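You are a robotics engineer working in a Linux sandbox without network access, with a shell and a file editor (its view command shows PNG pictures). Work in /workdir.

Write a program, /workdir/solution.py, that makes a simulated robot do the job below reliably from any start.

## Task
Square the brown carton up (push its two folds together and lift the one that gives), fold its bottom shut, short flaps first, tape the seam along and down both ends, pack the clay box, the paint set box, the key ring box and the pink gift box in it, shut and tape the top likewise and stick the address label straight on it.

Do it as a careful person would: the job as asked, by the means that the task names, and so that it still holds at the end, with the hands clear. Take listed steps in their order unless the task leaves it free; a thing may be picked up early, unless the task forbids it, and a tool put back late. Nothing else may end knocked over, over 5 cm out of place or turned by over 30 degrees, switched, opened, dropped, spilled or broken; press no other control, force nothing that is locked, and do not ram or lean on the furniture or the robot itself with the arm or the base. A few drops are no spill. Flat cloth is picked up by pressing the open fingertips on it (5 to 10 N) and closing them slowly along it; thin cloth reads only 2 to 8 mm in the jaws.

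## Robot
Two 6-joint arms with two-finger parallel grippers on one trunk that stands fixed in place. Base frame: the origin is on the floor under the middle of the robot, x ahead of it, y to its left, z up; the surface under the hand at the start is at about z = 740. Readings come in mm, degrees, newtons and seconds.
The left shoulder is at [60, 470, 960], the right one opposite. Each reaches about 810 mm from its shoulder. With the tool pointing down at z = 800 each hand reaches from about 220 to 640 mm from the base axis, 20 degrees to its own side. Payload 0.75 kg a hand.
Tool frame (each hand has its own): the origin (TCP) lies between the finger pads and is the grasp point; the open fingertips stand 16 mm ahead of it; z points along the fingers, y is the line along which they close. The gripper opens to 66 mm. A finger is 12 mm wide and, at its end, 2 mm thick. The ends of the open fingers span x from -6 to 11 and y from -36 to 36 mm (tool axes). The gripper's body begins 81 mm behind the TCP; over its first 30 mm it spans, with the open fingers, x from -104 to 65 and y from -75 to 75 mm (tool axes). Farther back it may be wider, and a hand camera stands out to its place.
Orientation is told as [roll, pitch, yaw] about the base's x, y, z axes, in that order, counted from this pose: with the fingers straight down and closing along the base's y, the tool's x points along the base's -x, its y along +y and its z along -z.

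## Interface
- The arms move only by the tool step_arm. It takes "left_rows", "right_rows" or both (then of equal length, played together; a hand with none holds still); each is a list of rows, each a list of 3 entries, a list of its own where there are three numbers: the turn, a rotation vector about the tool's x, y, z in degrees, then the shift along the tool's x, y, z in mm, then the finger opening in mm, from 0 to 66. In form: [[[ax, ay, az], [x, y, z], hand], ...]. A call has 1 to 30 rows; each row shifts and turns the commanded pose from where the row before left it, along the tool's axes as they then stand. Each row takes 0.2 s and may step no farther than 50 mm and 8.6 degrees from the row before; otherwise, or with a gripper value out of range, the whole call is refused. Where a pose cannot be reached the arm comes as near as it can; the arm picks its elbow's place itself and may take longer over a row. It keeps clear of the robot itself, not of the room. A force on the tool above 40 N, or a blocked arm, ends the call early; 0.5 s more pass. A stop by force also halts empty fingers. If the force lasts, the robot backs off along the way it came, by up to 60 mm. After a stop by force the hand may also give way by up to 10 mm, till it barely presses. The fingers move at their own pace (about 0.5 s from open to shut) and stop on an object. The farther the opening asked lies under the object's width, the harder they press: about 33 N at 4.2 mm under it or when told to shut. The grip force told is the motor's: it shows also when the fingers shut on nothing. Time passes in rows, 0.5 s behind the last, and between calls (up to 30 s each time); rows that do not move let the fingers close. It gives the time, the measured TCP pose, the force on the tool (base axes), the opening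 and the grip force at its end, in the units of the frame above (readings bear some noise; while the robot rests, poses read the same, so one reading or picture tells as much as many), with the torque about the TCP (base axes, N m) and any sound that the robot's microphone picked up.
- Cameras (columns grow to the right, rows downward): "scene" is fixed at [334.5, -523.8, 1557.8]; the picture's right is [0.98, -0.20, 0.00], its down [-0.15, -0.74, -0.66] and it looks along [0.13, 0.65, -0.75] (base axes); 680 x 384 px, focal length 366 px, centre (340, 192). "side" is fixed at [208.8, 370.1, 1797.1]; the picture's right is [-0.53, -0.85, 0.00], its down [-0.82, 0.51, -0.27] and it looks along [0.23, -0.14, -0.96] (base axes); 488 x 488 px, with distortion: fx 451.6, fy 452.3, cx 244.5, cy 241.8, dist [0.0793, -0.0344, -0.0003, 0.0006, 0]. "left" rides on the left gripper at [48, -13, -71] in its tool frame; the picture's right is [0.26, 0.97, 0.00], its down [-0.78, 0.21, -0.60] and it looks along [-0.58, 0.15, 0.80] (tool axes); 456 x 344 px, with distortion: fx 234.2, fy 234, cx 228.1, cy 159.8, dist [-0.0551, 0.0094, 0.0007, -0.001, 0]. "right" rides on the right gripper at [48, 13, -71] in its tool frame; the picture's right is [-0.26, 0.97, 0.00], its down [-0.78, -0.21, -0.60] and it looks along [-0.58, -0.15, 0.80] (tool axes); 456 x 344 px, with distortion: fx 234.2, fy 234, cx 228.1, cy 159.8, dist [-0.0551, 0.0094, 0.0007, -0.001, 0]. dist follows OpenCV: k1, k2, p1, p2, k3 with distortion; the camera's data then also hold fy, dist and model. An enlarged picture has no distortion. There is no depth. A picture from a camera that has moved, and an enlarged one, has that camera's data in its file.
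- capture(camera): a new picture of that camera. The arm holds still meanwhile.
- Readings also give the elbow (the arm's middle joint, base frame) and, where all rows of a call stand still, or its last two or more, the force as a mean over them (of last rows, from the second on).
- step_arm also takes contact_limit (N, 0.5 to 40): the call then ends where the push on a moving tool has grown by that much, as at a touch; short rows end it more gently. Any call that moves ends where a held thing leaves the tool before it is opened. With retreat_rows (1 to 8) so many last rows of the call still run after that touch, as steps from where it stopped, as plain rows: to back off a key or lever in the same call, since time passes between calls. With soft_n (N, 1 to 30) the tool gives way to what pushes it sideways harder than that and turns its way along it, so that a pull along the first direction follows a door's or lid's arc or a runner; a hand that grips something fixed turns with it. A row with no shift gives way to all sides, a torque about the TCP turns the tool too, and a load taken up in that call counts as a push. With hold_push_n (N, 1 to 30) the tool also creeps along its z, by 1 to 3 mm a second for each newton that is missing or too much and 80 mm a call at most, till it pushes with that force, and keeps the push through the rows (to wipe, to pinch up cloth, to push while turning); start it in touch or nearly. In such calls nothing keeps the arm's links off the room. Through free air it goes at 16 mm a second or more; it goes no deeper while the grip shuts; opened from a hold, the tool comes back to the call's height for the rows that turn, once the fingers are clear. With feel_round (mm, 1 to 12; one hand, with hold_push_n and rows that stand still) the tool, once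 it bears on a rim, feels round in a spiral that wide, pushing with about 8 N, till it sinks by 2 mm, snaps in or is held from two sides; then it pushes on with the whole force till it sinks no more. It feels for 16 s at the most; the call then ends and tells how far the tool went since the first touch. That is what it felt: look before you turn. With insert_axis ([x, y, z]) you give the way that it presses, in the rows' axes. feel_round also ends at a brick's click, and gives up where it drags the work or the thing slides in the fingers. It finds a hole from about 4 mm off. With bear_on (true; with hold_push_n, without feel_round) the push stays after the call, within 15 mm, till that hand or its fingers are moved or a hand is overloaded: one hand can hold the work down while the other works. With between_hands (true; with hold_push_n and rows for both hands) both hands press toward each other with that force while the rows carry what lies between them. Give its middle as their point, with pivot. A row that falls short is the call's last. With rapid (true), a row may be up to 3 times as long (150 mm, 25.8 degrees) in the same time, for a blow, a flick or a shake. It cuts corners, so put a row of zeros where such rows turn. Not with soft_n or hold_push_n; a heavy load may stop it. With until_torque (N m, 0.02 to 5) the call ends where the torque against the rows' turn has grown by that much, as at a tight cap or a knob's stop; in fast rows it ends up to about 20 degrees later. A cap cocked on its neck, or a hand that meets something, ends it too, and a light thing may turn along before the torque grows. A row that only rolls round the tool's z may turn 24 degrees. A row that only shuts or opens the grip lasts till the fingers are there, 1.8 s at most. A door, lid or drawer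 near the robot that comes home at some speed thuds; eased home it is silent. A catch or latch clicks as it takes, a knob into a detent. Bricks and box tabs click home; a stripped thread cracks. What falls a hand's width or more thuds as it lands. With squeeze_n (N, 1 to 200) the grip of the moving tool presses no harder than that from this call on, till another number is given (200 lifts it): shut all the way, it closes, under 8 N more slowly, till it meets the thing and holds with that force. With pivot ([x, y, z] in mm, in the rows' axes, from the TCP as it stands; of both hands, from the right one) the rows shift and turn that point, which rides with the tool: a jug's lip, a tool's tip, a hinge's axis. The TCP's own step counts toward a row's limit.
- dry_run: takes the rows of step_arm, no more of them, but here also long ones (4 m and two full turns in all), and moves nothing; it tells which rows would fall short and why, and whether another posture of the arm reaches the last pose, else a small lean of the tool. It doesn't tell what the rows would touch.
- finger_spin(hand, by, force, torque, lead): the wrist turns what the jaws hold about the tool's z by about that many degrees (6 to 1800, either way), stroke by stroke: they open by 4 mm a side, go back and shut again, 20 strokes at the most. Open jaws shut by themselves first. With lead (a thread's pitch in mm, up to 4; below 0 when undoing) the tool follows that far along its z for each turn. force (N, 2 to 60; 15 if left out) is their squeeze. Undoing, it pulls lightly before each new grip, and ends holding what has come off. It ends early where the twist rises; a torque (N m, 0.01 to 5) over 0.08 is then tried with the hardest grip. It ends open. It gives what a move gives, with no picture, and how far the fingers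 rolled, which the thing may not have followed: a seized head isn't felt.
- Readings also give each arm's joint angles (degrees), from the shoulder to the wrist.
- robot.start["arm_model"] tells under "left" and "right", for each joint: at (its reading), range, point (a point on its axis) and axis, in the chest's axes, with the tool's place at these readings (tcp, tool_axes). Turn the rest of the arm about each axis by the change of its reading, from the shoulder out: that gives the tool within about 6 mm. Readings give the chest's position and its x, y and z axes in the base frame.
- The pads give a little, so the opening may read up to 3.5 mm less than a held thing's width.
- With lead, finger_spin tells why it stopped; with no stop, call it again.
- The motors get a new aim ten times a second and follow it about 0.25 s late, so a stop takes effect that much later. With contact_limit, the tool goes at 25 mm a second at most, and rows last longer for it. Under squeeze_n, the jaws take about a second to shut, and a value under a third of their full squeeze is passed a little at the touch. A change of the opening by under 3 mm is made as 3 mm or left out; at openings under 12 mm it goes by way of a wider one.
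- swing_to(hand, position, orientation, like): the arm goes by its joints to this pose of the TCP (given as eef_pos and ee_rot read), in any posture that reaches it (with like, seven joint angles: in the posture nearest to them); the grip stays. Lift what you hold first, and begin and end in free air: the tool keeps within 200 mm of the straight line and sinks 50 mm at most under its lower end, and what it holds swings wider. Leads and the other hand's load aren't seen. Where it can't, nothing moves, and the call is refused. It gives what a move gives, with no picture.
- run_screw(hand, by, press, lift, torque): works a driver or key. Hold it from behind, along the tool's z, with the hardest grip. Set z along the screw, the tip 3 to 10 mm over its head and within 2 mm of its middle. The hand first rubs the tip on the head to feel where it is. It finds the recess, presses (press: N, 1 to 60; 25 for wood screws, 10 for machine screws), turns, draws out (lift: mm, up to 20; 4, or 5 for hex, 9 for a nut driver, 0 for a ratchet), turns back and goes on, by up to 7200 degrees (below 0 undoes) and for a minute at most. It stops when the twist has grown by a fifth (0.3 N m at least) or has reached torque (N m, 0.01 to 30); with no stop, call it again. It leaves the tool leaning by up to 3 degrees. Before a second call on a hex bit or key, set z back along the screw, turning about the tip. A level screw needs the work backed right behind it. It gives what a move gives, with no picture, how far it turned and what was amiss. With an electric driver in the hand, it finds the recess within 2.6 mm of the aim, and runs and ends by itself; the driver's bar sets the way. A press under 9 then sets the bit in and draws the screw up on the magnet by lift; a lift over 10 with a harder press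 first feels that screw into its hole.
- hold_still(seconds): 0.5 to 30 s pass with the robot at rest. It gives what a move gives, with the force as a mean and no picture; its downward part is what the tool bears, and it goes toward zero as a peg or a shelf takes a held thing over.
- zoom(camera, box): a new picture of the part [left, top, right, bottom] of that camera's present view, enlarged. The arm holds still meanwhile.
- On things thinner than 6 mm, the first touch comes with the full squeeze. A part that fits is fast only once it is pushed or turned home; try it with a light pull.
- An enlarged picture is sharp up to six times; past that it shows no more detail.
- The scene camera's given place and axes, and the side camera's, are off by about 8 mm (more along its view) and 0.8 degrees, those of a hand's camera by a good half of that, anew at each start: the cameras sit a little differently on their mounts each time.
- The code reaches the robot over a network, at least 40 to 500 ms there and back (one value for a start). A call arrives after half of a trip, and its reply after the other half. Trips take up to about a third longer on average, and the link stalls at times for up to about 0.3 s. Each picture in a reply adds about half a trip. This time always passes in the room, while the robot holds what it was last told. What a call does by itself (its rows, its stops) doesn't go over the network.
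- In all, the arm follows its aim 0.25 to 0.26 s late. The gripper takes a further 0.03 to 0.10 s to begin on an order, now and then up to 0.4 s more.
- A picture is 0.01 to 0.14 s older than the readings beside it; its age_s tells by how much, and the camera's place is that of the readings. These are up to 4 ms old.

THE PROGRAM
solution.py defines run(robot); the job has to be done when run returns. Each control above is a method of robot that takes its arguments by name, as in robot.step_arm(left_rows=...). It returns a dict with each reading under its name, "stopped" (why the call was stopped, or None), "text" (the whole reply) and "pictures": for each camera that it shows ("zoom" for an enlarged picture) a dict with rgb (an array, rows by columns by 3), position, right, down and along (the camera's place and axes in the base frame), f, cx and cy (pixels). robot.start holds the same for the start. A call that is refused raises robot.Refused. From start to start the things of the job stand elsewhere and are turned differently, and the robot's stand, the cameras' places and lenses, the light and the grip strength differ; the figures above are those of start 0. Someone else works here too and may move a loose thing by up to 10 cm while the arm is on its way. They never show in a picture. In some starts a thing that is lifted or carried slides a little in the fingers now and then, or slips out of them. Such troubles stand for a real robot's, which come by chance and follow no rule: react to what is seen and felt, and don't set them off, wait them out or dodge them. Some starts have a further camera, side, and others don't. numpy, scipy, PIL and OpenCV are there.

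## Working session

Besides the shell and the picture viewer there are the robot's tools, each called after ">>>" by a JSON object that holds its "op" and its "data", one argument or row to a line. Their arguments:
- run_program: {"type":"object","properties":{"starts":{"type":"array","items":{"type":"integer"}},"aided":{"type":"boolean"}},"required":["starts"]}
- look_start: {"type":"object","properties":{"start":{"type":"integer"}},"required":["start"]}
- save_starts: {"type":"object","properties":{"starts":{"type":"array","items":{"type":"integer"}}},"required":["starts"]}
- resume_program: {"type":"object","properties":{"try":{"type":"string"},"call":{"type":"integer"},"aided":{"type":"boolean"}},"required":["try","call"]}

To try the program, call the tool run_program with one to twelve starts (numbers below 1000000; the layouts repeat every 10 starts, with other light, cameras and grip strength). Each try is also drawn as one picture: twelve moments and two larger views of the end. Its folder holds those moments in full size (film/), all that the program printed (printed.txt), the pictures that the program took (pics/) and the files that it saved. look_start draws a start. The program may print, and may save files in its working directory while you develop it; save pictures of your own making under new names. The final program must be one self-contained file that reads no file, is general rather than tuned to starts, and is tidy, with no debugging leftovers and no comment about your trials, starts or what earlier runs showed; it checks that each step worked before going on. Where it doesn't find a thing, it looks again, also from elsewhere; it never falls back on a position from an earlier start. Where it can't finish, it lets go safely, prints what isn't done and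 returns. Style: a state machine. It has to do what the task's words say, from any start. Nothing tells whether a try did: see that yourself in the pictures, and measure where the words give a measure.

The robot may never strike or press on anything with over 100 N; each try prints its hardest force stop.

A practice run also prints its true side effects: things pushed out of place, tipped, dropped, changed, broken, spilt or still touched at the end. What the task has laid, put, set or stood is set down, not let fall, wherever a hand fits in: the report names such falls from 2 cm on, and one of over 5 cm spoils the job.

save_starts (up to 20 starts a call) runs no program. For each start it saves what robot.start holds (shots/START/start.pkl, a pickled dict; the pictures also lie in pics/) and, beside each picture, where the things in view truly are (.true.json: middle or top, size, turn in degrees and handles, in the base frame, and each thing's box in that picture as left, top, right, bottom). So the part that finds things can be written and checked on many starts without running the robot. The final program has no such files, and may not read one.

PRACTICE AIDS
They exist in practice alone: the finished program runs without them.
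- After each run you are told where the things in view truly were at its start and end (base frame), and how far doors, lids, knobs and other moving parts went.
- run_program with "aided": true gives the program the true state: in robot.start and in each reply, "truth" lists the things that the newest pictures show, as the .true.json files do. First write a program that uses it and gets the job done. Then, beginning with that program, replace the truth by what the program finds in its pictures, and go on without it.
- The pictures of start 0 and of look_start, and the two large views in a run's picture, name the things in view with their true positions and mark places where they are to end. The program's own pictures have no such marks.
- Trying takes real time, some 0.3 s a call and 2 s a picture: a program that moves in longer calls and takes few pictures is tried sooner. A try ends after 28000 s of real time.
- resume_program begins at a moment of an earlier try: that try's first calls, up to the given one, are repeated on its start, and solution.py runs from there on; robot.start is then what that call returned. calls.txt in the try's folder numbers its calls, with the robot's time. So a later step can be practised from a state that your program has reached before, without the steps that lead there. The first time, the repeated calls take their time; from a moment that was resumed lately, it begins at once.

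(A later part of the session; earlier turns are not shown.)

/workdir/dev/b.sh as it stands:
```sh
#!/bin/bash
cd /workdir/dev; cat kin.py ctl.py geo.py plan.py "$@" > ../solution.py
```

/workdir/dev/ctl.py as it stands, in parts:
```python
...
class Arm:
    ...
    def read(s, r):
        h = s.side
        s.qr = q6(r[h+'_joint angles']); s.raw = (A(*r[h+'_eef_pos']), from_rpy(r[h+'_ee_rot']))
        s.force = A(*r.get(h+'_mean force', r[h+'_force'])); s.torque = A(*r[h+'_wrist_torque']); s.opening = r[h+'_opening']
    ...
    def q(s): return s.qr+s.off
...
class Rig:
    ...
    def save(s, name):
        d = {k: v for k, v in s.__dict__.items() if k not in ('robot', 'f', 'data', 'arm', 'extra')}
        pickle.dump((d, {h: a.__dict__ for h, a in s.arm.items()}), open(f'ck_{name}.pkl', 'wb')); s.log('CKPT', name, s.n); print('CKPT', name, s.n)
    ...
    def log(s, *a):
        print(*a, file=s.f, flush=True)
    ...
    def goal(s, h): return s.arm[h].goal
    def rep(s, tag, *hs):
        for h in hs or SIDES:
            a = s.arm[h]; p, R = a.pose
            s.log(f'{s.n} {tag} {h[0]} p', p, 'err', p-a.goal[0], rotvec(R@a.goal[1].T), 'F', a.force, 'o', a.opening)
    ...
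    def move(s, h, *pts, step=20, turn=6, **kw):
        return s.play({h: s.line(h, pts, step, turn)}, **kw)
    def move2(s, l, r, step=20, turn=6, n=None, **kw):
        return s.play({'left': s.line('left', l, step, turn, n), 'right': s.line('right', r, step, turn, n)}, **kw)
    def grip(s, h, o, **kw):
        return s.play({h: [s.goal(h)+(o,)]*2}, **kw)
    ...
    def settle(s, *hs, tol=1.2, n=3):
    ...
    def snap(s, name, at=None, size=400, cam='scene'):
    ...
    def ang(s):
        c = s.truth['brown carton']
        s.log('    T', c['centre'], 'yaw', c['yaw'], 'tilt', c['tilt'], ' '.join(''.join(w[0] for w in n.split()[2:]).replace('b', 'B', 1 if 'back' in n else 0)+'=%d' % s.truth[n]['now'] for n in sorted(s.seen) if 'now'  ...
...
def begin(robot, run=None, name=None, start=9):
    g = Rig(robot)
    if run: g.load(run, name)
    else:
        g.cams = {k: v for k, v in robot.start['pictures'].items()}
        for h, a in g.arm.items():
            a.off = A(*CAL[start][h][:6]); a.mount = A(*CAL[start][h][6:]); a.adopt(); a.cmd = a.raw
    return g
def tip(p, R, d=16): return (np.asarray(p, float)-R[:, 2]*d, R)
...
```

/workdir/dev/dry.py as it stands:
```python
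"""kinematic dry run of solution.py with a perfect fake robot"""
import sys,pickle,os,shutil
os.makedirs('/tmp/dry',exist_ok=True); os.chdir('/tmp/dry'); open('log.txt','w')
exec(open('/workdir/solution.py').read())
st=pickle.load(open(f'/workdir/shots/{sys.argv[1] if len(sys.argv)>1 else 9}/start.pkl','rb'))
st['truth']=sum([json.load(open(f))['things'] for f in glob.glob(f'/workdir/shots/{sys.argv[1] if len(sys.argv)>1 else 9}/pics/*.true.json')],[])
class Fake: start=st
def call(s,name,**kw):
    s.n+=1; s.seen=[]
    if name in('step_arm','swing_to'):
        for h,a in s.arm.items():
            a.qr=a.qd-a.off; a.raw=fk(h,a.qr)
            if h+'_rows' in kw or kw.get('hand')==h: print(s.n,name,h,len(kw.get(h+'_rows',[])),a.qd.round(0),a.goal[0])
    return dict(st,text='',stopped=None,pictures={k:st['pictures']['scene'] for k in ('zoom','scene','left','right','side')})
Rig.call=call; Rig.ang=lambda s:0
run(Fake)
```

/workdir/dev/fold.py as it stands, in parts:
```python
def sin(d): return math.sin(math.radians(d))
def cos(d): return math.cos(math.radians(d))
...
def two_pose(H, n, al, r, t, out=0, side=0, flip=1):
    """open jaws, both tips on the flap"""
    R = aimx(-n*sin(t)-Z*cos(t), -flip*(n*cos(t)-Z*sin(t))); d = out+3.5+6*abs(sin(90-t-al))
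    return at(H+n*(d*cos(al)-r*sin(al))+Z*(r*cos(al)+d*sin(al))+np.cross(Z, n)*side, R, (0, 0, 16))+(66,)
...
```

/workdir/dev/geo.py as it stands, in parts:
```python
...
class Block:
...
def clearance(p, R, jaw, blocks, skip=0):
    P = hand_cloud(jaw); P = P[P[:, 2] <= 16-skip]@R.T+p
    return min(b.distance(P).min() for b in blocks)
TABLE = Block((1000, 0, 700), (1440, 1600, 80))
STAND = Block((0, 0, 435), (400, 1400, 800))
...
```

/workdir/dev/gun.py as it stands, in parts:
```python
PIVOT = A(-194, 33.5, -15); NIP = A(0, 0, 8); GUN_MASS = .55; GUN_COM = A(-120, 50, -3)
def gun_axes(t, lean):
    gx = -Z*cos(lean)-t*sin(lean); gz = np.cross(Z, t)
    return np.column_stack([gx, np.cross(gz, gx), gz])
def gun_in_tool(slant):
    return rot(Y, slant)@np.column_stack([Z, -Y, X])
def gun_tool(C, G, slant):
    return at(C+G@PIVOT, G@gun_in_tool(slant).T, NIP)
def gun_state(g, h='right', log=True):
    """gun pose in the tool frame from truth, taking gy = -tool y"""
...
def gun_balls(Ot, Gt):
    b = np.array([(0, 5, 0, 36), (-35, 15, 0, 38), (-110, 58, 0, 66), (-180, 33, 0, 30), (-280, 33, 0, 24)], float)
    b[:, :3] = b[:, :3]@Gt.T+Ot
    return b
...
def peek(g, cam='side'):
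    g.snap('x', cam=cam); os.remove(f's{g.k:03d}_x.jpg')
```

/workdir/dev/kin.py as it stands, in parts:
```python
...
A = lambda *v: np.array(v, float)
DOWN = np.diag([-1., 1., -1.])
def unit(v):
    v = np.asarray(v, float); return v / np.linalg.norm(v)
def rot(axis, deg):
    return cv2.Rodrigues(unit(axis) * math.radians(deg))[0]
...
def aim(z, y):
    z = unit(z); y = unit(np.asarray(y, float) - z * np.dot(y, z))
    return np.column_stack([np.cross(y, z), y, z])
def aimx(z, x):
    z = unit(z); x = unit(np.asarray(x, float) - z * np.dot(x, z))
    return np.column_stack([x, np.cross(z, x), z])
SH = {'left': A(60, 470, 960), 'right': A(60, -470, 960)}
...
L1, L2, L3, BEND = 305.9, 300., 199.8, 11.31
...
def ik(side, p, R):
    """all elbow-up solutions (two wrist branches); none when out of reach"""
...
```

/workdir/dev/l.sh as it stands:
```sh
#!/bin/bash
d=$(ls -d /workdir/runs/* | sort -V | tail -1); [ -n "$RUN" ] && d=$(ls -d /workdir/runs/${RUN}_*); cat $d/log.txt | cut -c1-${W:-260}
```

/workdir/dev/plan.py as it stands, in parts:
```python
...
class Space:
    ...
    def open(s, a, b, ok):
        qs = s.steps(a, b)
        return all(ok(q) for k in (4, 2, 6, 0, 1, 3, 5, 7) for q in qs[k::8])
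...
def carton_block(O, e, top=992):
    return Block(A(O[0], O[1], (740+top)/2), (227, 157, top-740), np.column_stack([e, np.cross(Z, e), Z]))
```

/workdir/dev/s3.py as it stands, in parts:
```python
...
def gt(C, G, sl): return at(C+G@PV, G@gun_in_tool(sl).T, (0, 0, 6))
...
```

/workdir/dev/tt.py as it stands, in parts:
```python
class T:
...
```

View /workdir/pics/m.png

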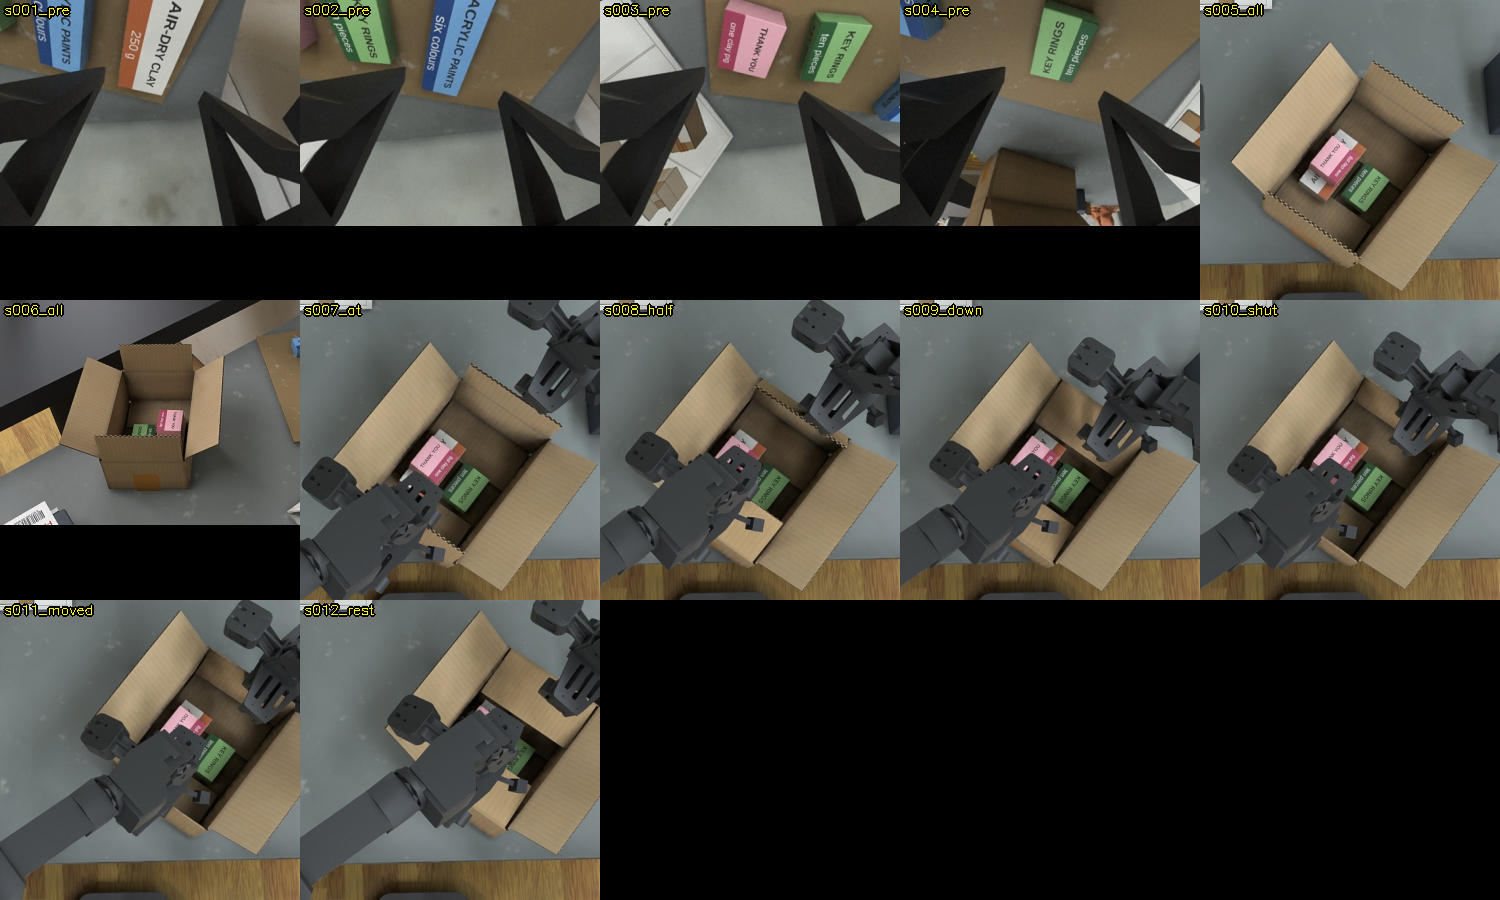

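```bash
cd /workdir/dev
cat > t64.py <<'EOF'
def run(robot):
    g = begin(robot, '077', 'shorts'); C = A(420, -40, 860)
    def look(n, cam='side'): g.rep(n); g.snap(n, C, 480, cam=cam); g.ang()
    O, t = A(424, -43, 0), rot(Z, 140)@X; w = np.cross(t, Z); e = t; H = 843
    g.extra = [Block(O+Z*815, (227, 280, 150), np.column_stack([t, -w, Z]))]
    g.move2([(g.goal('left')[0]+Z*30+t*40+w*30,)], [(g.goal('right')[0]+Z*30-w*40,)])
    def both(al, r=50, out=0, f=0):
        F = -f*(w*cos(al)+Z*sin(al)); lw = np.interp(al, [0, 90], [29, 42]); d = out+5.5
        RL = aim(-w*sin(lw)-(Z*cos(25)+e*sin(25))*cos(lw), w)
        return [tip(O+w*(75+d*cos(al)-r*sin(al))+Z*(H+r*cos(al)+d*sin(al)), RL)+(0, F), two_pose(O-w*75+Z*H, -w, al, r, 40, out, flip=-1)+(F-2*w*(F@w),)]
    def go(ws, **kw): g.move2([x[0] for x in ws], [x[1] for x in ws], **kw)
    s = both(-72, 88, 0)
    g.go('right', *s[1][:3]); g.go('left', *s[0][:3]); look('lat', 'scene')
    go([both(-60, 65, 0, 3), both(-24, 50, 0, 6)], step=6); look('up', 'scene')
    last = -24
    for al in (20, 92):
        go([both(a, out=-2, f=9) for a in np.arange(last+4, al+1, 4)]); look(f'l{al}'); last = al
    go([both(a) for a in np.arange(85, 10, -10)]); look('rel')
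    g.save('rel')
    g.extra = [carton_block(O, e, 915)]
    g.move2([(g.goal('left')[0]+w*20+Z*35,)], [(g.goal('right')[0]-w*40+Z*40,)])
    g.go('right', A(400, -400, 950), rot(Z, 170)@DOWN)
    RL = aimx(-Z*cos(35)-t*sin(35), t); P = O+t*35
    g.go('left', *tip(P+Z*935, RL), 66)
    g.move('left', tip(P+Z*905, RL), tip(P+Z*847, RL)+(66, -Z*18), step=8); look('astride')
    g.save('astride')
EOF
./b.sh fold.py gun.py tt.py t64.py; DRY=1 python3 dry.py 9 2>&1 | tail -22 | cut -c1-100
```

```text
393 step_arm left 3 [ 52.  26.  80.   8.  73. 101.] [332.6  73.  925.3]
393 step_arm right 3 [ 37.  26.  80.   4.  58. -15.] [ 471.  -138.6  924.9]
Traceback (most recent call last):
  File "/workdir/dev/dry.py", line 16, in <module>
    run(Fake)
    ~~~^^^^^^
  File "<string>", line 427, in run
  File "<string>", line 332, in go
  File "<string>", line 314, in path
Unreachable: no free way for the right arm
```

```bash
cd /workdir/dev; python3 - <<'EOF'
s=open('t64.py').read()
s=s.replace("g.go('right', *s[1][:3]); g.go('left', *s[0][:3]);","g.go('right', s[1][0]+Z*60, *s[1][1:3]); g.go('left', s[0][0]+Z*60, *s[0][1:3]); go([s]);")
open('t64.py','w').write(s)
EOF
./b.sh fold.py gun.py tt.py t64.py; DRY=1 python3 dry.py 9 2>&1 | tail -22 | cut -c1-100
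```

```text
393 step_arm left 3 [ 52.  26.  80.   8.  73. 101.] [332.6  73.  925.3]
393 step_arm right 3 [ 37.  26.  80.   4.  58. -15.] [ 471.  -138.6  924.9]
394 step_arm right 6 [ 49.  -8. 134.   3.  14.  -3.] [ 313.7 -174.5  934.3]
395 step_arm left 23 [ 29.  41.  58.  37.  67. -29.] [527.6  89.6 937.6]
Traceback (most recent call last):
  File "/workdir/dev/dry.py", line 16, in <module>
    run(Fake)
    ~~~^^^^^^
  File "<string>", line 427, in run
  File "<string>", line 425, in go
  File "<string>", line 170, in move2
  File "<string>", line 150, in play
  File "<string>", line 106, in row
Unreachable: right jump [ 49.   -1.7 137.3   7.9   4.5  -8.7] [ 49.    1.8 138.5 -68.7  -0.7  68. ]
```

```bash
cd /workdir/dev; python3 - <<'EOF'
s=open('t64.py').read()
i=s.index("    def both("); j=s.index("    def go(")
s=s[:i]+'''    def both(al, r=50, out=0, f=0):
        lw = np.interp(al, [0, 90], [29, 42]); d = out+5.5; res = []
        for k in (1, -1):
            n = w*k; R = aim(-n*sin(lw)-(Z*cos(25)+k*e*sin(25))*cos(lw), w)
            res.append(tip(O+n*(76.75+d*cos(al)-r*sin(al))+Z*(H+r*cos(al)+d*sin(al)), R)+(0, -f*(n*cos(al)+Z*sin(al))))
        return res
'''+s[j:]
open('t64.py','w').write(s)
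EOF
./b.sh fold.py gun.py tt.py t64.py; DRY=1 python3 dry.py 9 2>&1 | tail -22 | cut -c1-100
```

```text
393 step_arm left 3 [ 52.  26.  80.   8.  73. 101.] [332.6  73.  925.3]
393 step_arm right 3 [ 37.  26.  80.   4.  58. -15.] [ 471.  -138.6  924.9]
394 step_arm right 15 [ 34.  -1. 124.  47.  42.  49.] [ 319.3 -177.   937.6]
395 step_arm left 23 [ 28.  42.  58.  37.  67. -29.] [528.7  91.  937.6]
396 step_arm left 3 [ 28.  45.  63.  39.  60. -35.] [528.7  91.  877.6]
396 step_arm right 3 [ 34.   7. 129.  59.  35.  33.] [ 319.3 -177.   877.6]
398 step_arm left 12 [ 35.  42.  65.  38.  57. -28.] [490.1  45.  899.1]
398 step_arm right 12 [ 37.  13. 114.  50.  38.  47.] [ 357.9 -131.   899.1]
400 step_arm left 11 [ 38.  42.  65.  40.  57. -27.] [465.5  15.4 903.5]
400 step_arm right 11 [ 38.  17. 108.  51.  37.  48.] [ 382.5 -101.4  903.5]
402 step_arm left 18 [ 39.  49.  65.  54.  57. -38.] [444.2 -11.1 855.5]
402 step_arm right 18 [ 40.  26. 109.  84.  26.  16.] [403.8 -74.9 855.5]
404 step_arm left 9 [ 38.  41.  65.  39.  57. -27.] [469.3  20.  905.1]
404 step_arm right 9 [ 38.  16. 108.  50.  37.  49.] [ 378.7 -106.   905.1]
CKPT rel 405
406 step_arm left 3 [ 35.  40.  61.  38.  62. -25.] [482.2  35.3 940.1]
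406 step_arm right 3 [ 36.   6. 114.  46.  41.  53.] [ 353.  -136.7  945.1]
407 step_arm right 30 [  12.    2.  110.    1.   68. -152.] [ 400.2 -390.1  948.4]
408 step_arm right 1 [  12.    1.  110.   -0.   69. -158.] [ 400. -400.  950.]
409 step_arm left 17 [ 59.  27.  80. -17.  41.  29.] [390.2 -14.6 948.1]
410 step_arm left 12 [ 59.  34.  86. -24.  28.  37.] [390.2 -14.6 860.1]
CKPT astride 411
```

>>> {"op": "resume_program", "data": {
  "try": "runs/077_start9",
  "call": 392,
  "aided": true
}}

```text
start 9: the program ran to its end; ended at 671 s after 19 calls; force stops 1, the hardest at 45 N; side effects: carton is still touched; carton front top is still touched; carton back top is still touched; key ring box was let fall 5 cm into its place; picture: runs/078_start9/film.png
truly, at the start (base frame, mm): brown carton middle [430.0, 100.0, 742.0], turned -90.0 degrees; clay box middle [344.0, 476.0, 765.0], turned 67.0 degrees; brown carton inside top [385.0, 100.0, 818.0], turned -90.0 degrees; paint set box middle [415.0, 441.0, 763.0], turned 60.0 degrees; key ring box middle [487.0, 406.0, 761.0], turned 70.0 degrees; pink gift box middle [559.0, 371.0, 767.0], turned 57.0 degrees; address label middle [469.0, -250.0, 815.0], turned -90.0 degrees; brown carton back bottom flap middle [341.0, -50.0, 751.0], turned to 0.0 degrees (shut 90.0, open 0.0); brown carton back wall middle [430.0, -50.0, 751.0], turned to 178.0 degrees (shut 90.0, open 0.0); brown carton front bottom flap middle [341.0, 100.0, 742.0], turned to 0.0 degrees (shut 90.0, open 0.0); brown carton left bottom flap middle [345.0, 135.0, 748.0], turned to 0.0 degrees (shut 90.0, open 0.0); order ware board middle [449.0, 419.0, 744.0], turned 64.0 degrees; brown carton left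 wall middle [430.0, 135.0, 748.0], turned to 2.0 degrees (shut 90.0, open 0.0); door lever middle [89.0, 671.0, 1021.0], turned to -0.0 degrees (shut 0.0, open 40.0); brown carton back top flap middle [519.0, -50.0, 751.0], turned to 0.0 degrees (shut 90.0, open 0.0); brown carton front top flap middle [519.0, 100.0, 742.0], turned to 0.0 degrees (shut 90.0, open 0.0)
truly, at the end (base frame, mm): brown carton middle [381.0, -78.0, 792.0], turned 136.0 degrees; clay box middle [453.0, 4.0, 763.0], turned -44.0 degrees; brown carton inside top [435.0, -23.0, 748.0], turned 136.0 degrees; paint set box middle [379.0, 484.0, 763.0], turned 66.0 degrees; key ring box middle [416.0, -42.0, 755.0], turned 137.0 degrees; pink gift box middle [453.0, 7.0, 797.0], turned -45.0 degrees; address label middle [469.0, -250.0, 815.0], turned -90.0 degrees; brown carton front top flap middle [397.0, -62.0, 874.0], turned to 35.9 degrees (shut 90.0, open 0.0); brown carton right top flap middle [380.0, 32.0, 832.0], turned to 100.0 degrees (shut 90.0, open 0.0); brown carton back top flap middle [459.0, 10.0, 856.0], turned to 70.5 degrees (shut 90.0, open 0.0); brown carton right wall middle [352.0, 57.0, 792.0], turned to 87.4 degrees (shut 90.0, open 0.0); brown carton right bottom flap middle [381.0, 31.0, 745.0], turned to 89.8 degrees (shut 90.0, open 0.0); brown carton front bottom flap middle [408.0, -51.0, 742.0], turned to 90.1 degrees (shut 90.0, open 0.0); brown carton left top flap middle [485.0, -74.0, 832.0], turned to 99.9 degrees (shut 90.0, open 0.0); brown carton back wall middle [484.0, 36.0, 792.0], turned to 92.6 degrees (shut 90.0, open 0.0); brown carton back bottom flap middle [457.0, 9.0, 742.0], turned to 90.0 degrees (shut 90.0, open 0.0)
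truly, parts that move: brown carton back bottom flap turns from 90 (shut) to 0 (open) degrees: 0 at the start, 0 to 90.3 on the way, 90 at the end; brown carton back wall turns from 90 (shut) to 0 (open) degrees: 178 at the start, 92.6 to 178 on the way, 92.6 at the end; brown carton front bottom flap turns from 90 (shut) to 0 (open) degrees: 0 at the start, 0 to 90.3 on the way, 90.1 at the end; brown carton left bottom flap turns from 90 (shut) to 0 (open) degrees: 0 at the start, 0 to 96.4 on the way, 89.9 at the end; brown carton left wall turns from 90 (shut) to 0 (open) degrees: 2 at the start, 2 to 87.4 on the way, 87.4 at the end; door lever turns from 0 (shut) to 40 (open) degrees: -0 at the start, -0 to -0 on the way, -0 at the end; brown carton back top flap turns from 90 (shut) to 0 (open) degrees: 0 at the start, -52.2 to 90.6 on the way, 70.5 at the end; brown carton front top flap turns from 90 (shut) to 0 (open) degrees: 0 at the start, -58.7 to 90.6 on the way, 35.9 at the end
CKPT rel 405
CKPT astride 411
```

```bash
cd /workdir/dev; ./l.sh | grep -v '^  go' | cut -c1-150; python3 mos.py 3 420 's0*.jpg'
```

```text
396 lat l p [528.9  89.8 880. ] err [ 0.2 -1.2  2.3] [ 0.1 -0.1 -0.2] F [ 1.4 -1.   4.5] o 0.0
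396 lat r p [ 318.8 -177.4  874.9] err [-0.6 -0.4 -2.7] [-0.8  0.5  0.3] F [1.3 0.6 3.7] o 0.0
    T [375.0, -102.0, 792.0] yaw 140.0 tilt 90 Bbf=90 Btf=-51 Bw=92 fbf=90 ftf=-58 ltf=100 lw=87 rtf=100
398 up l p [490.1  41.7 905.3] err [ 0.  -3.3  6.1] [-0.7 -0.3 -0.1] F [11.1 -6.1 -1.2] o 0.0
398 up r p [ 358.5 -130.3  900.2] err [0.6 0.6 1.1] [-0.   0.1 -0.1] F [-7.4 -7.9  2.5] o 0.0
    T [384.0, -91.0, 792.0] yaw 140.0 tilt 90 Bbf=90 Btf=-7 Bw=92 fbf=90 ftf=-29 ltf=100 lw=87 rtf=100 rw=87
400 l20 l p [460.3  11.6 902.5] err [-5.2 -3.8 -1. ] [ 0.2  0.4 -0.9] F [-4.6  8.9  1.2] o 0.0
400 l20 r p [ 383.8 -101.9  900.2] err [ 1.3 -0.5 -3.3] [-0.5  0.5 -0.1] F [-6.8 -8.   3.2] o 0.0
    T [384.0, -91.0, 792.0] yaw 140.0 tilt 90 Bbf=90 Btf=37 Bw=92 fbf=90 ftf=4 ltf=100 lw=87 rtf=100 rw=87
402 l92 l p [446.  -10.1 855.8] err [1.8 1.1 0.3] [-0.1  0.2  0.2] F [-3.1  3.4  8.6] o 0.0
402 l92 r p [405.9 -74.7 856.5] err [2.1 0.1 1. ] [-0.1 -0.1  0.1] F [ 0.7 -2.9 13.6] o 0.0
    T [384.0, -91.0, 792.0] yaw 140.0 tilt 90 Bbf=90 Btf=90 Bw=92 fbf=90 ftf=90 ltf=100 lw=87 rtf=100 rw=87
404 rel l p [467.5  19.6 902.3] err [-1.9 -0.5 -2.8] [ 0.2  0.7 -0.2] F [10.1 -7.8 -4.7] o 0.0
404 rel r p [ 378.5 -104.3  901.6] err [-0.2  1.8 -3.6] [-0.3  0.2  0.3] F [ 7.2  6.7 -4. ] o 0.0
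    T [384.0, -91.0, 792.0] yaw 140.0 tilt 90 Bbf=90 Btf=41 Bw=92 fbf=90 ftf=35 ltf=100 lw=87 rtf=100 rw=87
CKPT rel 405
410 astride l p [373.5 -25.  857.1] err [-16.6 -10.4  -3. ] [-0.2  1.3 -0.9] F [-4.1 -3.8 14.3] o 65.7
410 astride r p [ 401.3 -399.2  951.6] err [1.3 0.8 1.6] [-0.4 -0.1  0.3] F [ 2.2  0.9 -3.3] o 0.0
    T [381.0, -78.0, 792.0] yaw 136.0 tilt 90 Bbf=90 Btf=70 Bw=92 fbf=90 ftf=36 ltf=99 rbf=89 rtf=100 rw=87
CKPT astride 411
/workdir/runs/078_start9 6 (840, 1260, 3)
```

View /workdir/pics/m.png

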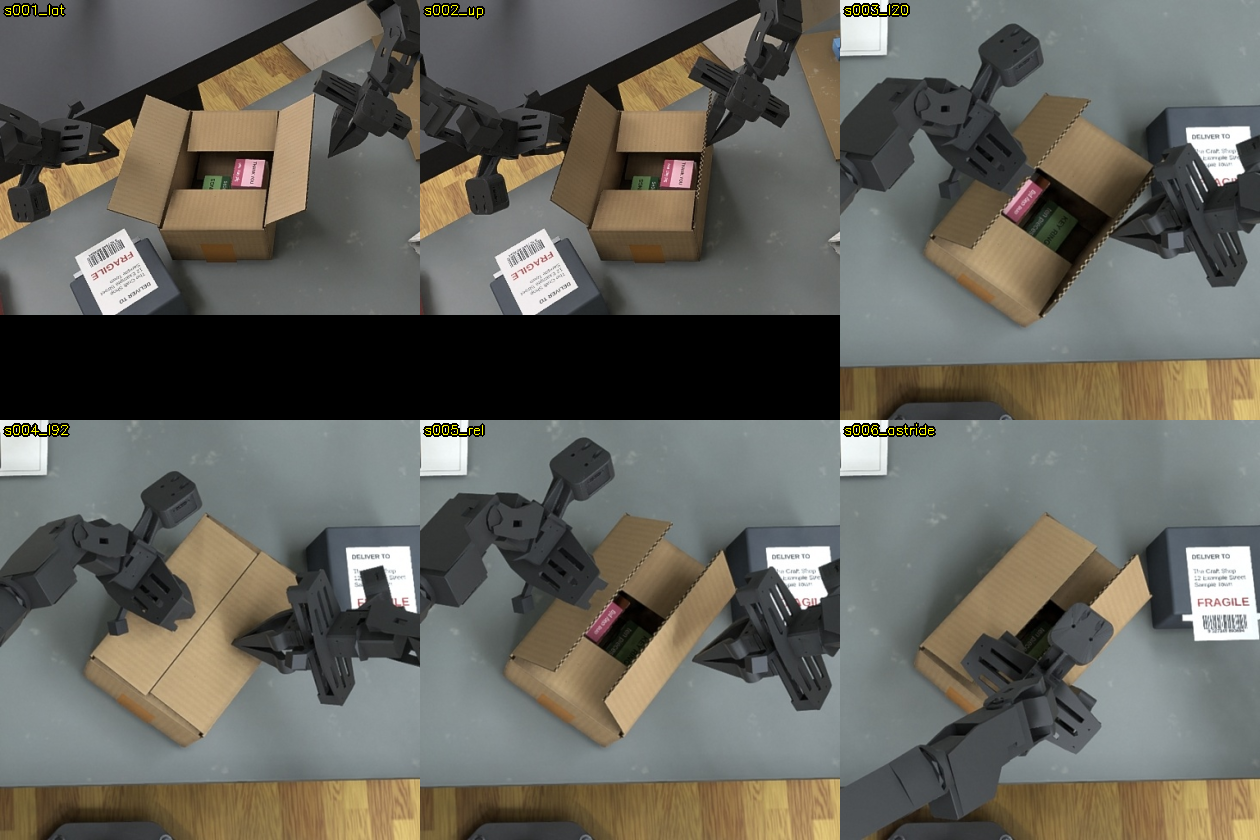

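```bash
cd /workdir/dev
cat > s6.py <<'EOF'
exec(open('s3.py').read().split("if __name__")[0])
def lifted(Cr, G0, k, rho, slant, dz=0):
    G = G0@rot(Y, k)@rot(X, rho); d = G.T@-Z
    low = np.append(12.5*unit(d[:2]+A(1e-3, 0)), -29)
    C = A(Cr[0], Cr[1], 740+dz)-Z*(G@low)[2]
    return gt(C, G, slant)
for gx, yaw in ((405, 0), (455, 0), (505, 0), (455, -10), (455, 6)):
    G0 = rot(Z, yaw); Cr = A(gx, -405, 769)-G0@A(-141.5, 50.5, 0); print(gx, yaw)
    for k, rho, sl in ((0, 0, 86), (10, 0, 76), (22, 0, 64), (30, 15, 64), (35, 30, 64), (35, 60, 64), (35, 90, 64)):
        p, R = lifted(Cr, G0, k, rho, sl); q = ik('right', p, R)
        print('  ', k, rho, sl, q[0].round(0) if q else None, (p-R[:, 2]*L3).round(0), 'clr %.0f' % clearance(p, R, 22, [TABLE, STAND]))
EOF
python3 s6.py
```

```text
405 0
   0 0 86 [  10.   18.  135.   -2.   22. -169.] [ 340. -422.  957.] clr 2
   10 0 76 [  10.   11.  135.   -1.   30. -169.] [ 340. -422.  993.] clr 37
   22 0 64 [   9.    5.  132.   -1.   39. -170.] [ 348. -422. 1033.] clr 77
   30 15 64 [  1.   7. 122.  17.  55. 178.] [ 388. -467. 1060.] clr 107
   35 30 64 [ -7.  10. 117.  29.  65. 174.] [ 408. -510. 1064.] clr 126
   35 60 64 [-20.  15. 122.  55.  70. 161.] [ 380. -584. 1018.] clr 133
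   35 90 64 [-29.  24. 129.  77.  80. 149.] [ 335. -623.  942.] clr 96
455 0
   0 0 86 [   8.   23.  124.   -1.   28. -171.] [ 390. -422.  957.] clr 2
   10 0 76 [   8.   18.  124.   -1.   34. -171.] [ 390. -422.  993.] clr 37
   22 0 64 [   8.   13.  121.   -1.   42. -171.] [ 398. -422. 1033.] clr 77
   30 15 64 [  1.  15. 111.  16.  58. 179.] [ 438. -467. 1060.] clr 107
   35 30 64 [ -6.  18. 105.  28.  68. 176.] [ 458. -510. 1064.] clr 126
   35 60 64 [-17.  21. 111.  55.  72. 166.] [ 430. -584. 1018.] clr 133
   35 90 64 [-25.  29. 119.  79.  80. 155.] [ 385. -623.  942.] clr 96
505 0
   0 0 86 [   7.   29.  113.   -1.   34. -172.] [ 440. -422.  957.] clr 2
   10 0 76 [   7.   24.  113.   -1.   40. -172.] [ 440. -422.  993.] clr 37
   22 0 64 [   7.   20.  109.   -1.   47. -173.] [ 448. -422. 1033.] clr 77
   30 15 64 [   0.   22.   98.   15.   63. -180.] [ 488. -467. 1060.] clr 107
   35 30 64 [ -5.  26.  92.  27.  72. 180.] [ 508. -510. 1064.] clr 126
   35 60 64 [-15.  28.  98.  54.  74. 171.] [ 480. -584. 1018.] clr 133
   35 90 64 [-22.  34. 107.  80.  79. 162.] [ 435. -623.  942.] clr 96
455 -10
   0 0 86 [  10.   23.  125.   -3.   28. -157.] [ 388. -410.  957.] clr 2
   10 0 76 [  10.   18.  124.   -2.   35. -158.] [ 388. -410.  993.] clr 37
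   22 0 64 [  10.   12.  121.   -2.   43. -159.] [ 396. -412. 1033.] clr 77
   30 15 64 [   1.   13.  113.   17.   55. -172.] [ 427. -463. 1060.] clr 107
   35 30 64 [  -6.   15.  110.   31.   63. -177.] [ 440. -509. 1064.] clr 126
   35 60 64 [-18.  17. 118.  61.  64. 167.] [ 399. -577. 1018.] clr 133
   35 90 64 [-26.  25. 128.  89.  74. 151.] [ 348. -608.  942.] clr 96
455 6
   0 0 86 [   7.   24.  124.   -0.   28. -179.] [ 392. -429.  957.] clr 2
   10 0 76 [   7.   18.  124.   -0.   34. -179.] [ 392. -429.  993.] clr 37
   22 0 64 [   7.   13.  121.   -0.   43. -179.] [ 400. -428. 1033.] clr 77
   30 15 64 [  0.  16. 109.  15.  60. 173.] [ 444. -468. 1060.] clr 107
   35 30 64 [ -6.  19. 102.  27.  71. 172.] [ 469. -510. 1064.] clr 126
   35 60 64 [-17.  24. 106.  51.  76. 165.] [ 449. -586. 1018.] clr 133
   35 90 64 [-25.  31. 113.  74.  83. 158.] [ 408. -630.  942.] clr 96
```

```bash
cd /workdir/dev; cat > s6.py <<'EOF'
exec(open('s3.py').read().split("if __name__")[0])
def lifted(Cr, G0, k, rho, psi, slant, dz=0):
    G = rot(Z, psi)@G0@rot(Y, k)@rot(X, rho); d = G.T@-Z
    low = np.append(12.5*unit(d[:2]+A(1e-3, 0)), -29)
    C = A(Cr[0], Cr[1], 740+dz)-Z*(G@low)[2]
    return gt(C, G, slant)
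for path in ([(0, 0, -8, 86), (22, 0, -16, 64), (40, 15, -22, 64), (52, 40, -26, 64), (62, 65, -28, 64)], [(0, 0, -8, 86), (22, 0, -16, 64), (45, 10, -18, 64), (60, 35, -18, 64), (72, 55, -18, 64)]):
  for gx, yaw in ((405, 0), (505, 0), (455, -10)):
    G0 = rot(Z, yaw); Cr = A(gx, -405, 769)-G0@A(-141.5, 50.5, 0); print(gx, yaw)
    for x in path:
        p, R = lifted(Cr, G0, *x); q = ik('right', p, R); w = p-R[:, 2]*L3
        print('  ', x, q[0].round(0) if q else None, w.round(0), 'reach %.0f clr %.0f' % (np.linalg.norm(w-SH['right']), clearance(p, R, 22, [TABLE, STAND, Block((483+gx-455, -250, 778), (144, 120, 76))])), 'z', R[:, 2].round(1))
EOF
python3 s6.py
```

```text
405 0
   (0, 0, -8, 86) [  15.   20.  133.   -4.   24. -154.] [ 347. -394.  957.] reach 297 clr 2 z [ 0.1 -0.  -1. ]
   (22, 0, -16, 64) [  18.   10.  125.   -3.   42. -143.] [ 365. -369. 1033.] reach 329 clr 44 z [ 0.1 -0.  -1. ]
   (40, 15, -22, 64) [   7.   14.  107.   20.   65. -153.] [ 444. -426. 1082.] reach 405 clr 76 z [-0.1  0.3 -0.9]
   (52, 40, -26, 64) [  -5.   17.  104.   43.   70. -152.] [ 461. -505. 1080.] reach 420 clr 112 z [ 0.   0.6 -0.8]
   (62, 65, -28, 64) [ -13.   18.  107.   63.   67. -149.] [ 444. -557. 1055.] reach 405 clr 135 z [ 0.3  0.8 -0.6]
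505 0
   (0, 0, -8, 86) [  11.   30.  110.   -2.   36. -159.] [ 447. -394.  957.] reach 394 clr 2 z [ 0.1 -0.  -1. ]
   (22, 0, -16, 64) [  14.   24.  103.   -3.   50. -148.] [ 465. -369. 1033.] reach 424 clr 44 z [ 0.1 -0.  -1. ]
   (40, 15, -22, 64) [   5.   31.   80.   19.   76. -150.] [ 544. -426. 1082.] reach 501 clr 76 z [-0.1  0.3 -0.9]
   (52, 40, -26, 64) [  -4.   34.   75.   41.   78. -143.] [ 561. -505. 1080.] reach 516 clr 112 z [ 0.   0.6 -0.8]
   (62, 65, -28, 64) [ -10.   34.   80.   60.   70. -137.] [ 544. -557. 1055.] reach 501 clr 135 z [ 0.3  0.8 -0.6]
455 -10
   (0, 0, -8, 86) [  14.   25.  121.   -4.   31. -144.] [ 400. -384.  957.] reach 350 clr 2 z [ 0.1 -0.  -1. ]
   (22, 0, -16, 64) [  17.   18.  113.   -4.   47. -135.] [ 422. -362. 1033.] reach 384 clr 39 z [ 0.1 -0.  -1. ]
   (40, 15, -22, 64) [   5.   21.   96.   20.   67. -143.] [ 490. -432. 1082.] reach 448 clr 78 z [-0.1  0.3 -0.9]
   (52, 40, -26, 64) [  -6.   22.   95.   44.   66. -143.] [ 492. -513. 1080.] reach 451 clr 117 z [ 0.1  0.6 -0.8]
   (62, 65, -28, 64) [ -13.   21.  102.   66.   60. -142.] [ 467. -562. 1055.] reach 428 clr 145 z [ 0.4  0.7 -0.6]
405 0
   (0, 0, -8, 86) [  15.   20.  133.   -4.   24. -154.] [ 347. -394.  957.] reach 297 clr 2 z [ 0.1 -0.  -1. ]
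   (22, 0, -16, 64) [  18.   10.  125.   -3.   42. -143.] [ 365. -369. 1033.] reach 329 clr 44 z [ 0.1 -0.  -1. ]
   (45, 10, -18, 64) [   6.   18.  100.   16.   77. -156.] [ 473. -428. 1090.] reach 435 clr 90 z [-0.3  0.2 -0.9]
   (60, 35, -18, 64) [  -6.   26.   87.   36.   89. -151.] [ 520. -519. 1086.] reach 480 clr 130 z [-0.2  0.6 -0.7]
   (72, 55, -18, 64) [ -13.   33.   79.   50.   92. -138.] [ 539. -578. 1064.] reach 502 clr 153 z [-0.1  0.8 -0.6]
505 0
   (0, 0, -8, 86) [  11.   30.  110.   -2.   36. -159.] [ 447. -394.  957.] reach 394 clr 2 z [ 0.1 -0.  -1. ]
   (22, 0, -16, 64) [  14.   24.  103.   -3.   50. -148.] [ 465. -369. 1033.] reach 424 clr 44 z [ 0.1 -0.  -1. ]
   (45, 10, -18, 64) [   5.   36.   69.   15.   89. -154.] [ 573. -428. 1090.] reach 531 clr 90 z [-0.3  0.2 -0.9]
   (60, 35, -18, 64) [  -5.   48.   47.   38.  103. -139.] [ 620. -519. 1086.] reach 576 clr 130 z [-0.2  0.6 -0.7]
   (72, 55, -18, 64) [ -11.   59.   30.   54.  105. -118.] [ 639. -578. 1064.] reach 598 clr 153 z [-0.1  0.8 -0.6]
455 -10
   (0, 0, -8, 86) [  14.   25.  121.   -4.   31. -144.] [ 400. -384.  957.] reach 350 clr 2 z [ 0.1 -0.  -1. ]
   (22, 0, -16, 64) [  17.   18.  113.   -4.   47. -135.] [ 422. -362. 1033.] reach 384 clr 39 z [ 0.1 -0.  -1. ]
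   (45, 10, -18, 64) [   4.   25.   87.   18.   79. -147.] [ 518. -439. 1090.] reach 477 clr 93 z [-0.2  0.3 -0.9]
   (60, 35, -18, 64) [  -8.   32.   77.   39.   88. -142.] [ 549. -538. 1086.] reach 509 clr 138 z [-0.1  0.7 -0.7]
   (72, 55, -18, 64) [ -14.   37.   72.   53.   89. -131.] [ 557. -598. 1064.] reach 524 clr 165 z [ 0.   0.8 -0.6]
```

```bash
cd /workdir/dev; cat >> gun.py <<'EOF'
def propped(Cr, G0, k, rho, psi, slant, dz=0):
    G = rot(Z, psi)@G0@rot(Y, k)@rot(X, rho); d = G.T@-Z
    low = np.append(12.5*unit(d[:2]+A(1e-3, 0)), -29)
    return gun_tool(A(Cr[0], Cr[1], 740+dz)-Z*(G@low)[2], G, slant)
PROP = np.array([(0, 0, 0, 86), (22, 0, -10, 64), (40, 15, -20, 64), (52, 40, -26, 64), (62, 65, -28, 64)], float)
def prop_path(Cr, G0, a, b, dz=-2):
    return [propped(Cr, G0, *[np.interp(u, range(5), PROP[:, i]) for i in range(4)], dz*min(1, 3*u)) for u in np.linspace(a, b, 1+round(abs(b-a)*5))]
EOF
python3 - <<'EOF'
s=open('/workdir/dev/t64.py').read()
i=s.index("    s = both(-72")
s=s[:i].replace("res.append(tip(O+n*(","res.append(tip(O-t*15+n*(")+'''    s = both(-72, 88, 0)
    g.go('right', s[1][0]+Z*60, *s[1][1:3]); g.go('left', s[0][0]+Z*60, *s[0][1:3]); go([s])
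    go([both(-60, 65, 0, 3), both(-24, 50, 0, 6)], step=6)
    go([both(a, out=-2, f=9) for a in np.arange(-20, 93, 4)]); look('shut')
    g.move('left', *[both(a)[0] for a in np.arange(85, 10, -10)])
    def truth():
        if 'DRY' in os.environ: return O, t, w
        c = g.truth['brown carton']; t_ = rot(Z, c['yaw'])@X; w_ = np.cross(t_, Z); return A(*c['centre'][:2], 0)+w_*76.75, t_, w_
    look('rel'); O, t, w = truth()
    g.extra = [carton_block(O, t, 905)]
    g.move('left', (g.goal('left')[0]+w*20+Z*35,))
    RL = aimx(-Z*cos(35)-t*sin(35), t); P = O+t*42
    g.go('left', *tip(P+w*32+Z*(H+80), RL), 66)
    g.move('left', tip(P+w*32+Z*(H+45), RL), tip(P+w*10+Z*(H+26), RL)+(66, -Z*5), tip(P+Z*(H+8), RL)+(66, -Z*9), tip(P+Z*(H+4), RL)+(66, -Z*24), step=6); look('astride')
    p, R = g.goal('right'); g.move('right', (p, R, 0, Z*0), (p-w*60+Z*40,)); g.extra = [carton_block(O, t, H+5)]; look('alone')
    g.save('astride')
    b = g.truth['red tape gun'] if 'DRY' not in os.environ else dict(centre=[463,-412,769], yaw=-9)
    G0 = rot(Z, b['yaw']); Cr = A(*b['centre'])-G0@A(-141.5, 50.5, 0); a = g.arm['right']
    p, R = propped(Cr, G0, *PROP[0])
    g.go('right', p-R[:, 2]*70, R, 50); g.move('right', (p, R), step=10); g.settle('right'); g.grip('right', 0, squeeze_n=14); g.log(g.r['right_grip_force'], g.r['right_opening'])
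    a.load = (.33, NIP)
    g.move('right', *prop_path(Cr, G0, 0, 1), step=12); peek(g); gun_state(g); g.log(g.r['right_grip_force'])
    g.grip('right', 0, squeeze_n=20); g.log(g.r['right_grip_force'], g.r['right_opening'])
    g.move('right', *prop_path(Cr, G0, 1, 4), step=12); peek(g); gun_state(g); g.log(g.r['right_grip_force']); g.snap('prop', Cr+Z*100, 600)
    Gt = gun_in_tool(64); Ot = NIP-Gt@PIVOT; a.load = (.66, Ot+Gt@GUN_COM); a.held = gun_balls(Ot, Gt)
    g.move('right', (g.goal('right')[0]+Z*110,), gun_tool(O-t*150+Z*(H+30), gun_axes(t, -20), 64), step=20, turn=5); peek(g); gun_state(g); g.snap('gun', O+Z*950, 700)
    g.Cr, g.G0 = Cr, G0; g.save('ready')
'''
open('/workdir/dev/t65.py','w').write(s)
EOF
./b.sh fold.py gun.py tt.py t65.py; DRY=1 python3 dry.py 9 2>&1 | tail -19 | cut -c1-100
```

```text
397 step_arm left 12 [ 35.  45.  59.  37.  60. -26.] [501.6  35.3 899.1]
397 step_arm right 12 [ 34.  13. 113.  50.  40.  45.] [ 369.4 -140.6  899.1]
398 step_arm left 29 [ 39.  53.  58.  52.  59. -35.] [455.7 -20.8 855.5]
398 step_arm right 29 [ 37.  26. 108.  82.  27.  16.] [415.3 -84.5 855.5]
400 step_arm left 9 [ 38.  45.  59.  38.  59. -24.] [480.8  10.4 905.1]
402 step_arm left 3 [ 36.  44.  54.  37.  65. -22.] [493.7  25.7 940.1]
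403 step_arm left 10 [ 56.  25.  86. -16.  36.  26.] [405.4  14.4 936.1]
404 step_arm left 18 [ 60.  33.  88. -25.  28.  39.] [384.8 -10.1 860.1]
406 step_arm right 6 [ 35.  13. 121.  79.  29.  18.] [ 376.8 -130.5  895.5]
CKPT astride 407
408 step_arm right 30 [   8.    8.  122.   -2.   40. -149.] [ 425.7 -423.1  863.3]
409 step_arm right 2 [   9.   12.  123.   -2.   42. -161.] [ 403.1 -419.7  831.8]
410 step_arm right 7 [   9.   23.  123.   -2.   30. -160.] [ 407.9 -420.5  762. ]
411 step_arm right 2 [   9.   23.  123.   -2.   30. -160.] [ 407.9 -420.5  762. ]
412 step_arm right 11 [  13.   16.  115.   -3.   46. -146.] [ 429.8 -391.8  836.3]
414 step_arm right 2 [  13.   16.  115.   -3.   46. -146.] [ 429.8 -391.8  836.3]
415 step_arm right 26 [ -14.   23.   99.   65.   62. -142.] [ 552.7 -425.6  943.1]
418 step_arm right 18 [ 14.  27.  77.  69.  44. -62.] [ 619.8 -197.1 1047.1]
CKPT ready 420
```

>>> {"op": "resume_program", "data": {
  "try": "runs/077_start9",
  "call": 392,
  "aided": true
}}

```text
start 9: the program ran to its end; ended at 691 s after 28 calls; force stops 0; side effects: carton back top is still touched; carton front top is still touched; ca gun is still touched; key ring box was let fall 5 cm into its place; picture: runs/079_start9/film.png
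truly, at the start (base frame, mm): brown carton middle [430.0, 100.0, 742.0], turned -90.0 degrees; clay box middle [344.0, 476.0, 765.0], turned 67.0 degrees; brown carton inside top [385.0, 100.0, 818.0], turned -90.0 degrees; paint set box middle [415.0, 441.0, 763.0], turned 60.0 degrees; key ring box middle [487.0, 406.0, 761.0], turned 70.0 degrees; pink gift box middle [559.0, 371.0, 767.0], turned 57.0 degrees; address label middle [469.0, -250.0, 815.0], turned -90.0 degrees; brown carton back bottom flap middle [341.0, -50.0, 751.0], turned to 0.0 degrees (shut 90.0, open 0.0); brown carton back wall middle [430.0, -50.0, 751.0], turned to 178.0 degrees (shut 90.0, open 0.0); brown carton front bottom flap middle [341.0, 100.0, 742.0], turned to 0.0 degrees (shut 90.0, open 0.0); brown carton left bottom flap middle [345.0, 135.0, 748.0], turned to 0.0 degrees (shut 90.0, open 0.0); order ware board middle [449.0, 419.0, 744.0], turned 64.0 degrees; brown carton left wall middle [430.0, 135.0, 748.0], turned to 2.0 degrees (shut 90.0, open 0.0); door lever middle [89.0, 671.0, 1021.0], turned to -0.0 degrees (shut 0.0, open 40.0); brown carton back top flap middle [519.0, -50.0, 751.0], turned to 0.0 degrees (shut 90.0, open 0.0); brown carton front top flap middle [519.0, 100.0, 742.0], turned to 0.0 degrees (shut 90.0, open 0.0)
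truly, at the end (base frame, mm): brown carton middle [386.0, -89.0, 792.0], turned 140.0 degrees; clay box middle [451.0, -1.0, 763.0], turned -39.0 degrees; brown carton inside top [435.0, -30.0, 748.0], turned 140.0 degrees; paint set box middle [379.0, 484.0, 763.0], turned 66.0 degrees; key ring box middle [418.0, -50.0, 755.0], turned 141.0 degrees; pink gift box middle [451.0, 1.0, 797.0], turned -40.0 degrees; address label middle [469.0, -250.0, 815.0], turned -90.0 degrees; brown carton right top flap middle [377.0, 21.0, 832.0], turned to 100.0 degrees (shut 90.0, open 0.0); brown carton back top flap middle [455.0, 4.0, 843.0], turned to 90.5 degrees (shut 90.0, open 0.0); brown carton front top flap middle [411.0, -60.0, 843.0], turned to 90.6 degrees (shut 90.0, open 0.0); red tape gun middle [624.0, -183.0, 988.0], turned 136.0 degrees; brown carton right wall middle [347.0, 44.0, 792.0], turned to 87.4 degrees (shut 90.0, open 0.0); brown carton back wall middle [479.0, 33.0, 792.0], turned to 92.6 degrees (shut 90.0, open 0.0); brown carton left top flap middle [489.0, -77.0, 832.0], turned to 100.0 degrees (shut 90.0, open 0.0); brown carton back bottom flap middle [455.0, 4.0, 742.0], turned to 90.0 degrees (shut 90.0, open 0.0); brown carton front bottom flap middle [411.0, -60.0, 742.0], turned to 90.0 degrees (shut 90.0, open 0.0)
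truly, parts that move: brown carton back bottom flap turns from 90 (shut) to 0 (open) degrees: 0 at the start, 0 to 90.1 on the way, 90 at the end; brown carton back wall turns from 90 (shut) to 0 (open) degrees: 178 at the start, 92.6 to 178 on the way, 92.6 at the end; brown carton front bottom flap turns from 90 (shut) to 0 (open) degrees: 0 at the start, 0 to 90.2 on the way, 90 at the end; brown carton left bottom flap turns from 90 (shut) to 0 (open) degrees: 0 at the start, 0 to 89.9 on the way, 89.8 at the end; brown carton left wall turns from 90 (shut) to 0 (open) degrees: 2 at the start, 2 to 87.4 on the way, 87.4 at the end; door lever turns from 0 (shut) to 40 (open) degrees: -0 at the start, -0 to -0 on the way, -0 at the end; brown carton back top flap turns from 90 (shut) to 0 (open) degrees: 0 at the start, -51.9 to 90.6 on the way, 90.5 at the end; brown carton front top flap turns from 90 (shut) to 0 (open) degrees: 0 at the start, -58.3 to 90.6 on the way, 90.6 at the end
CKPT astride 407
CKPT ready 420
```

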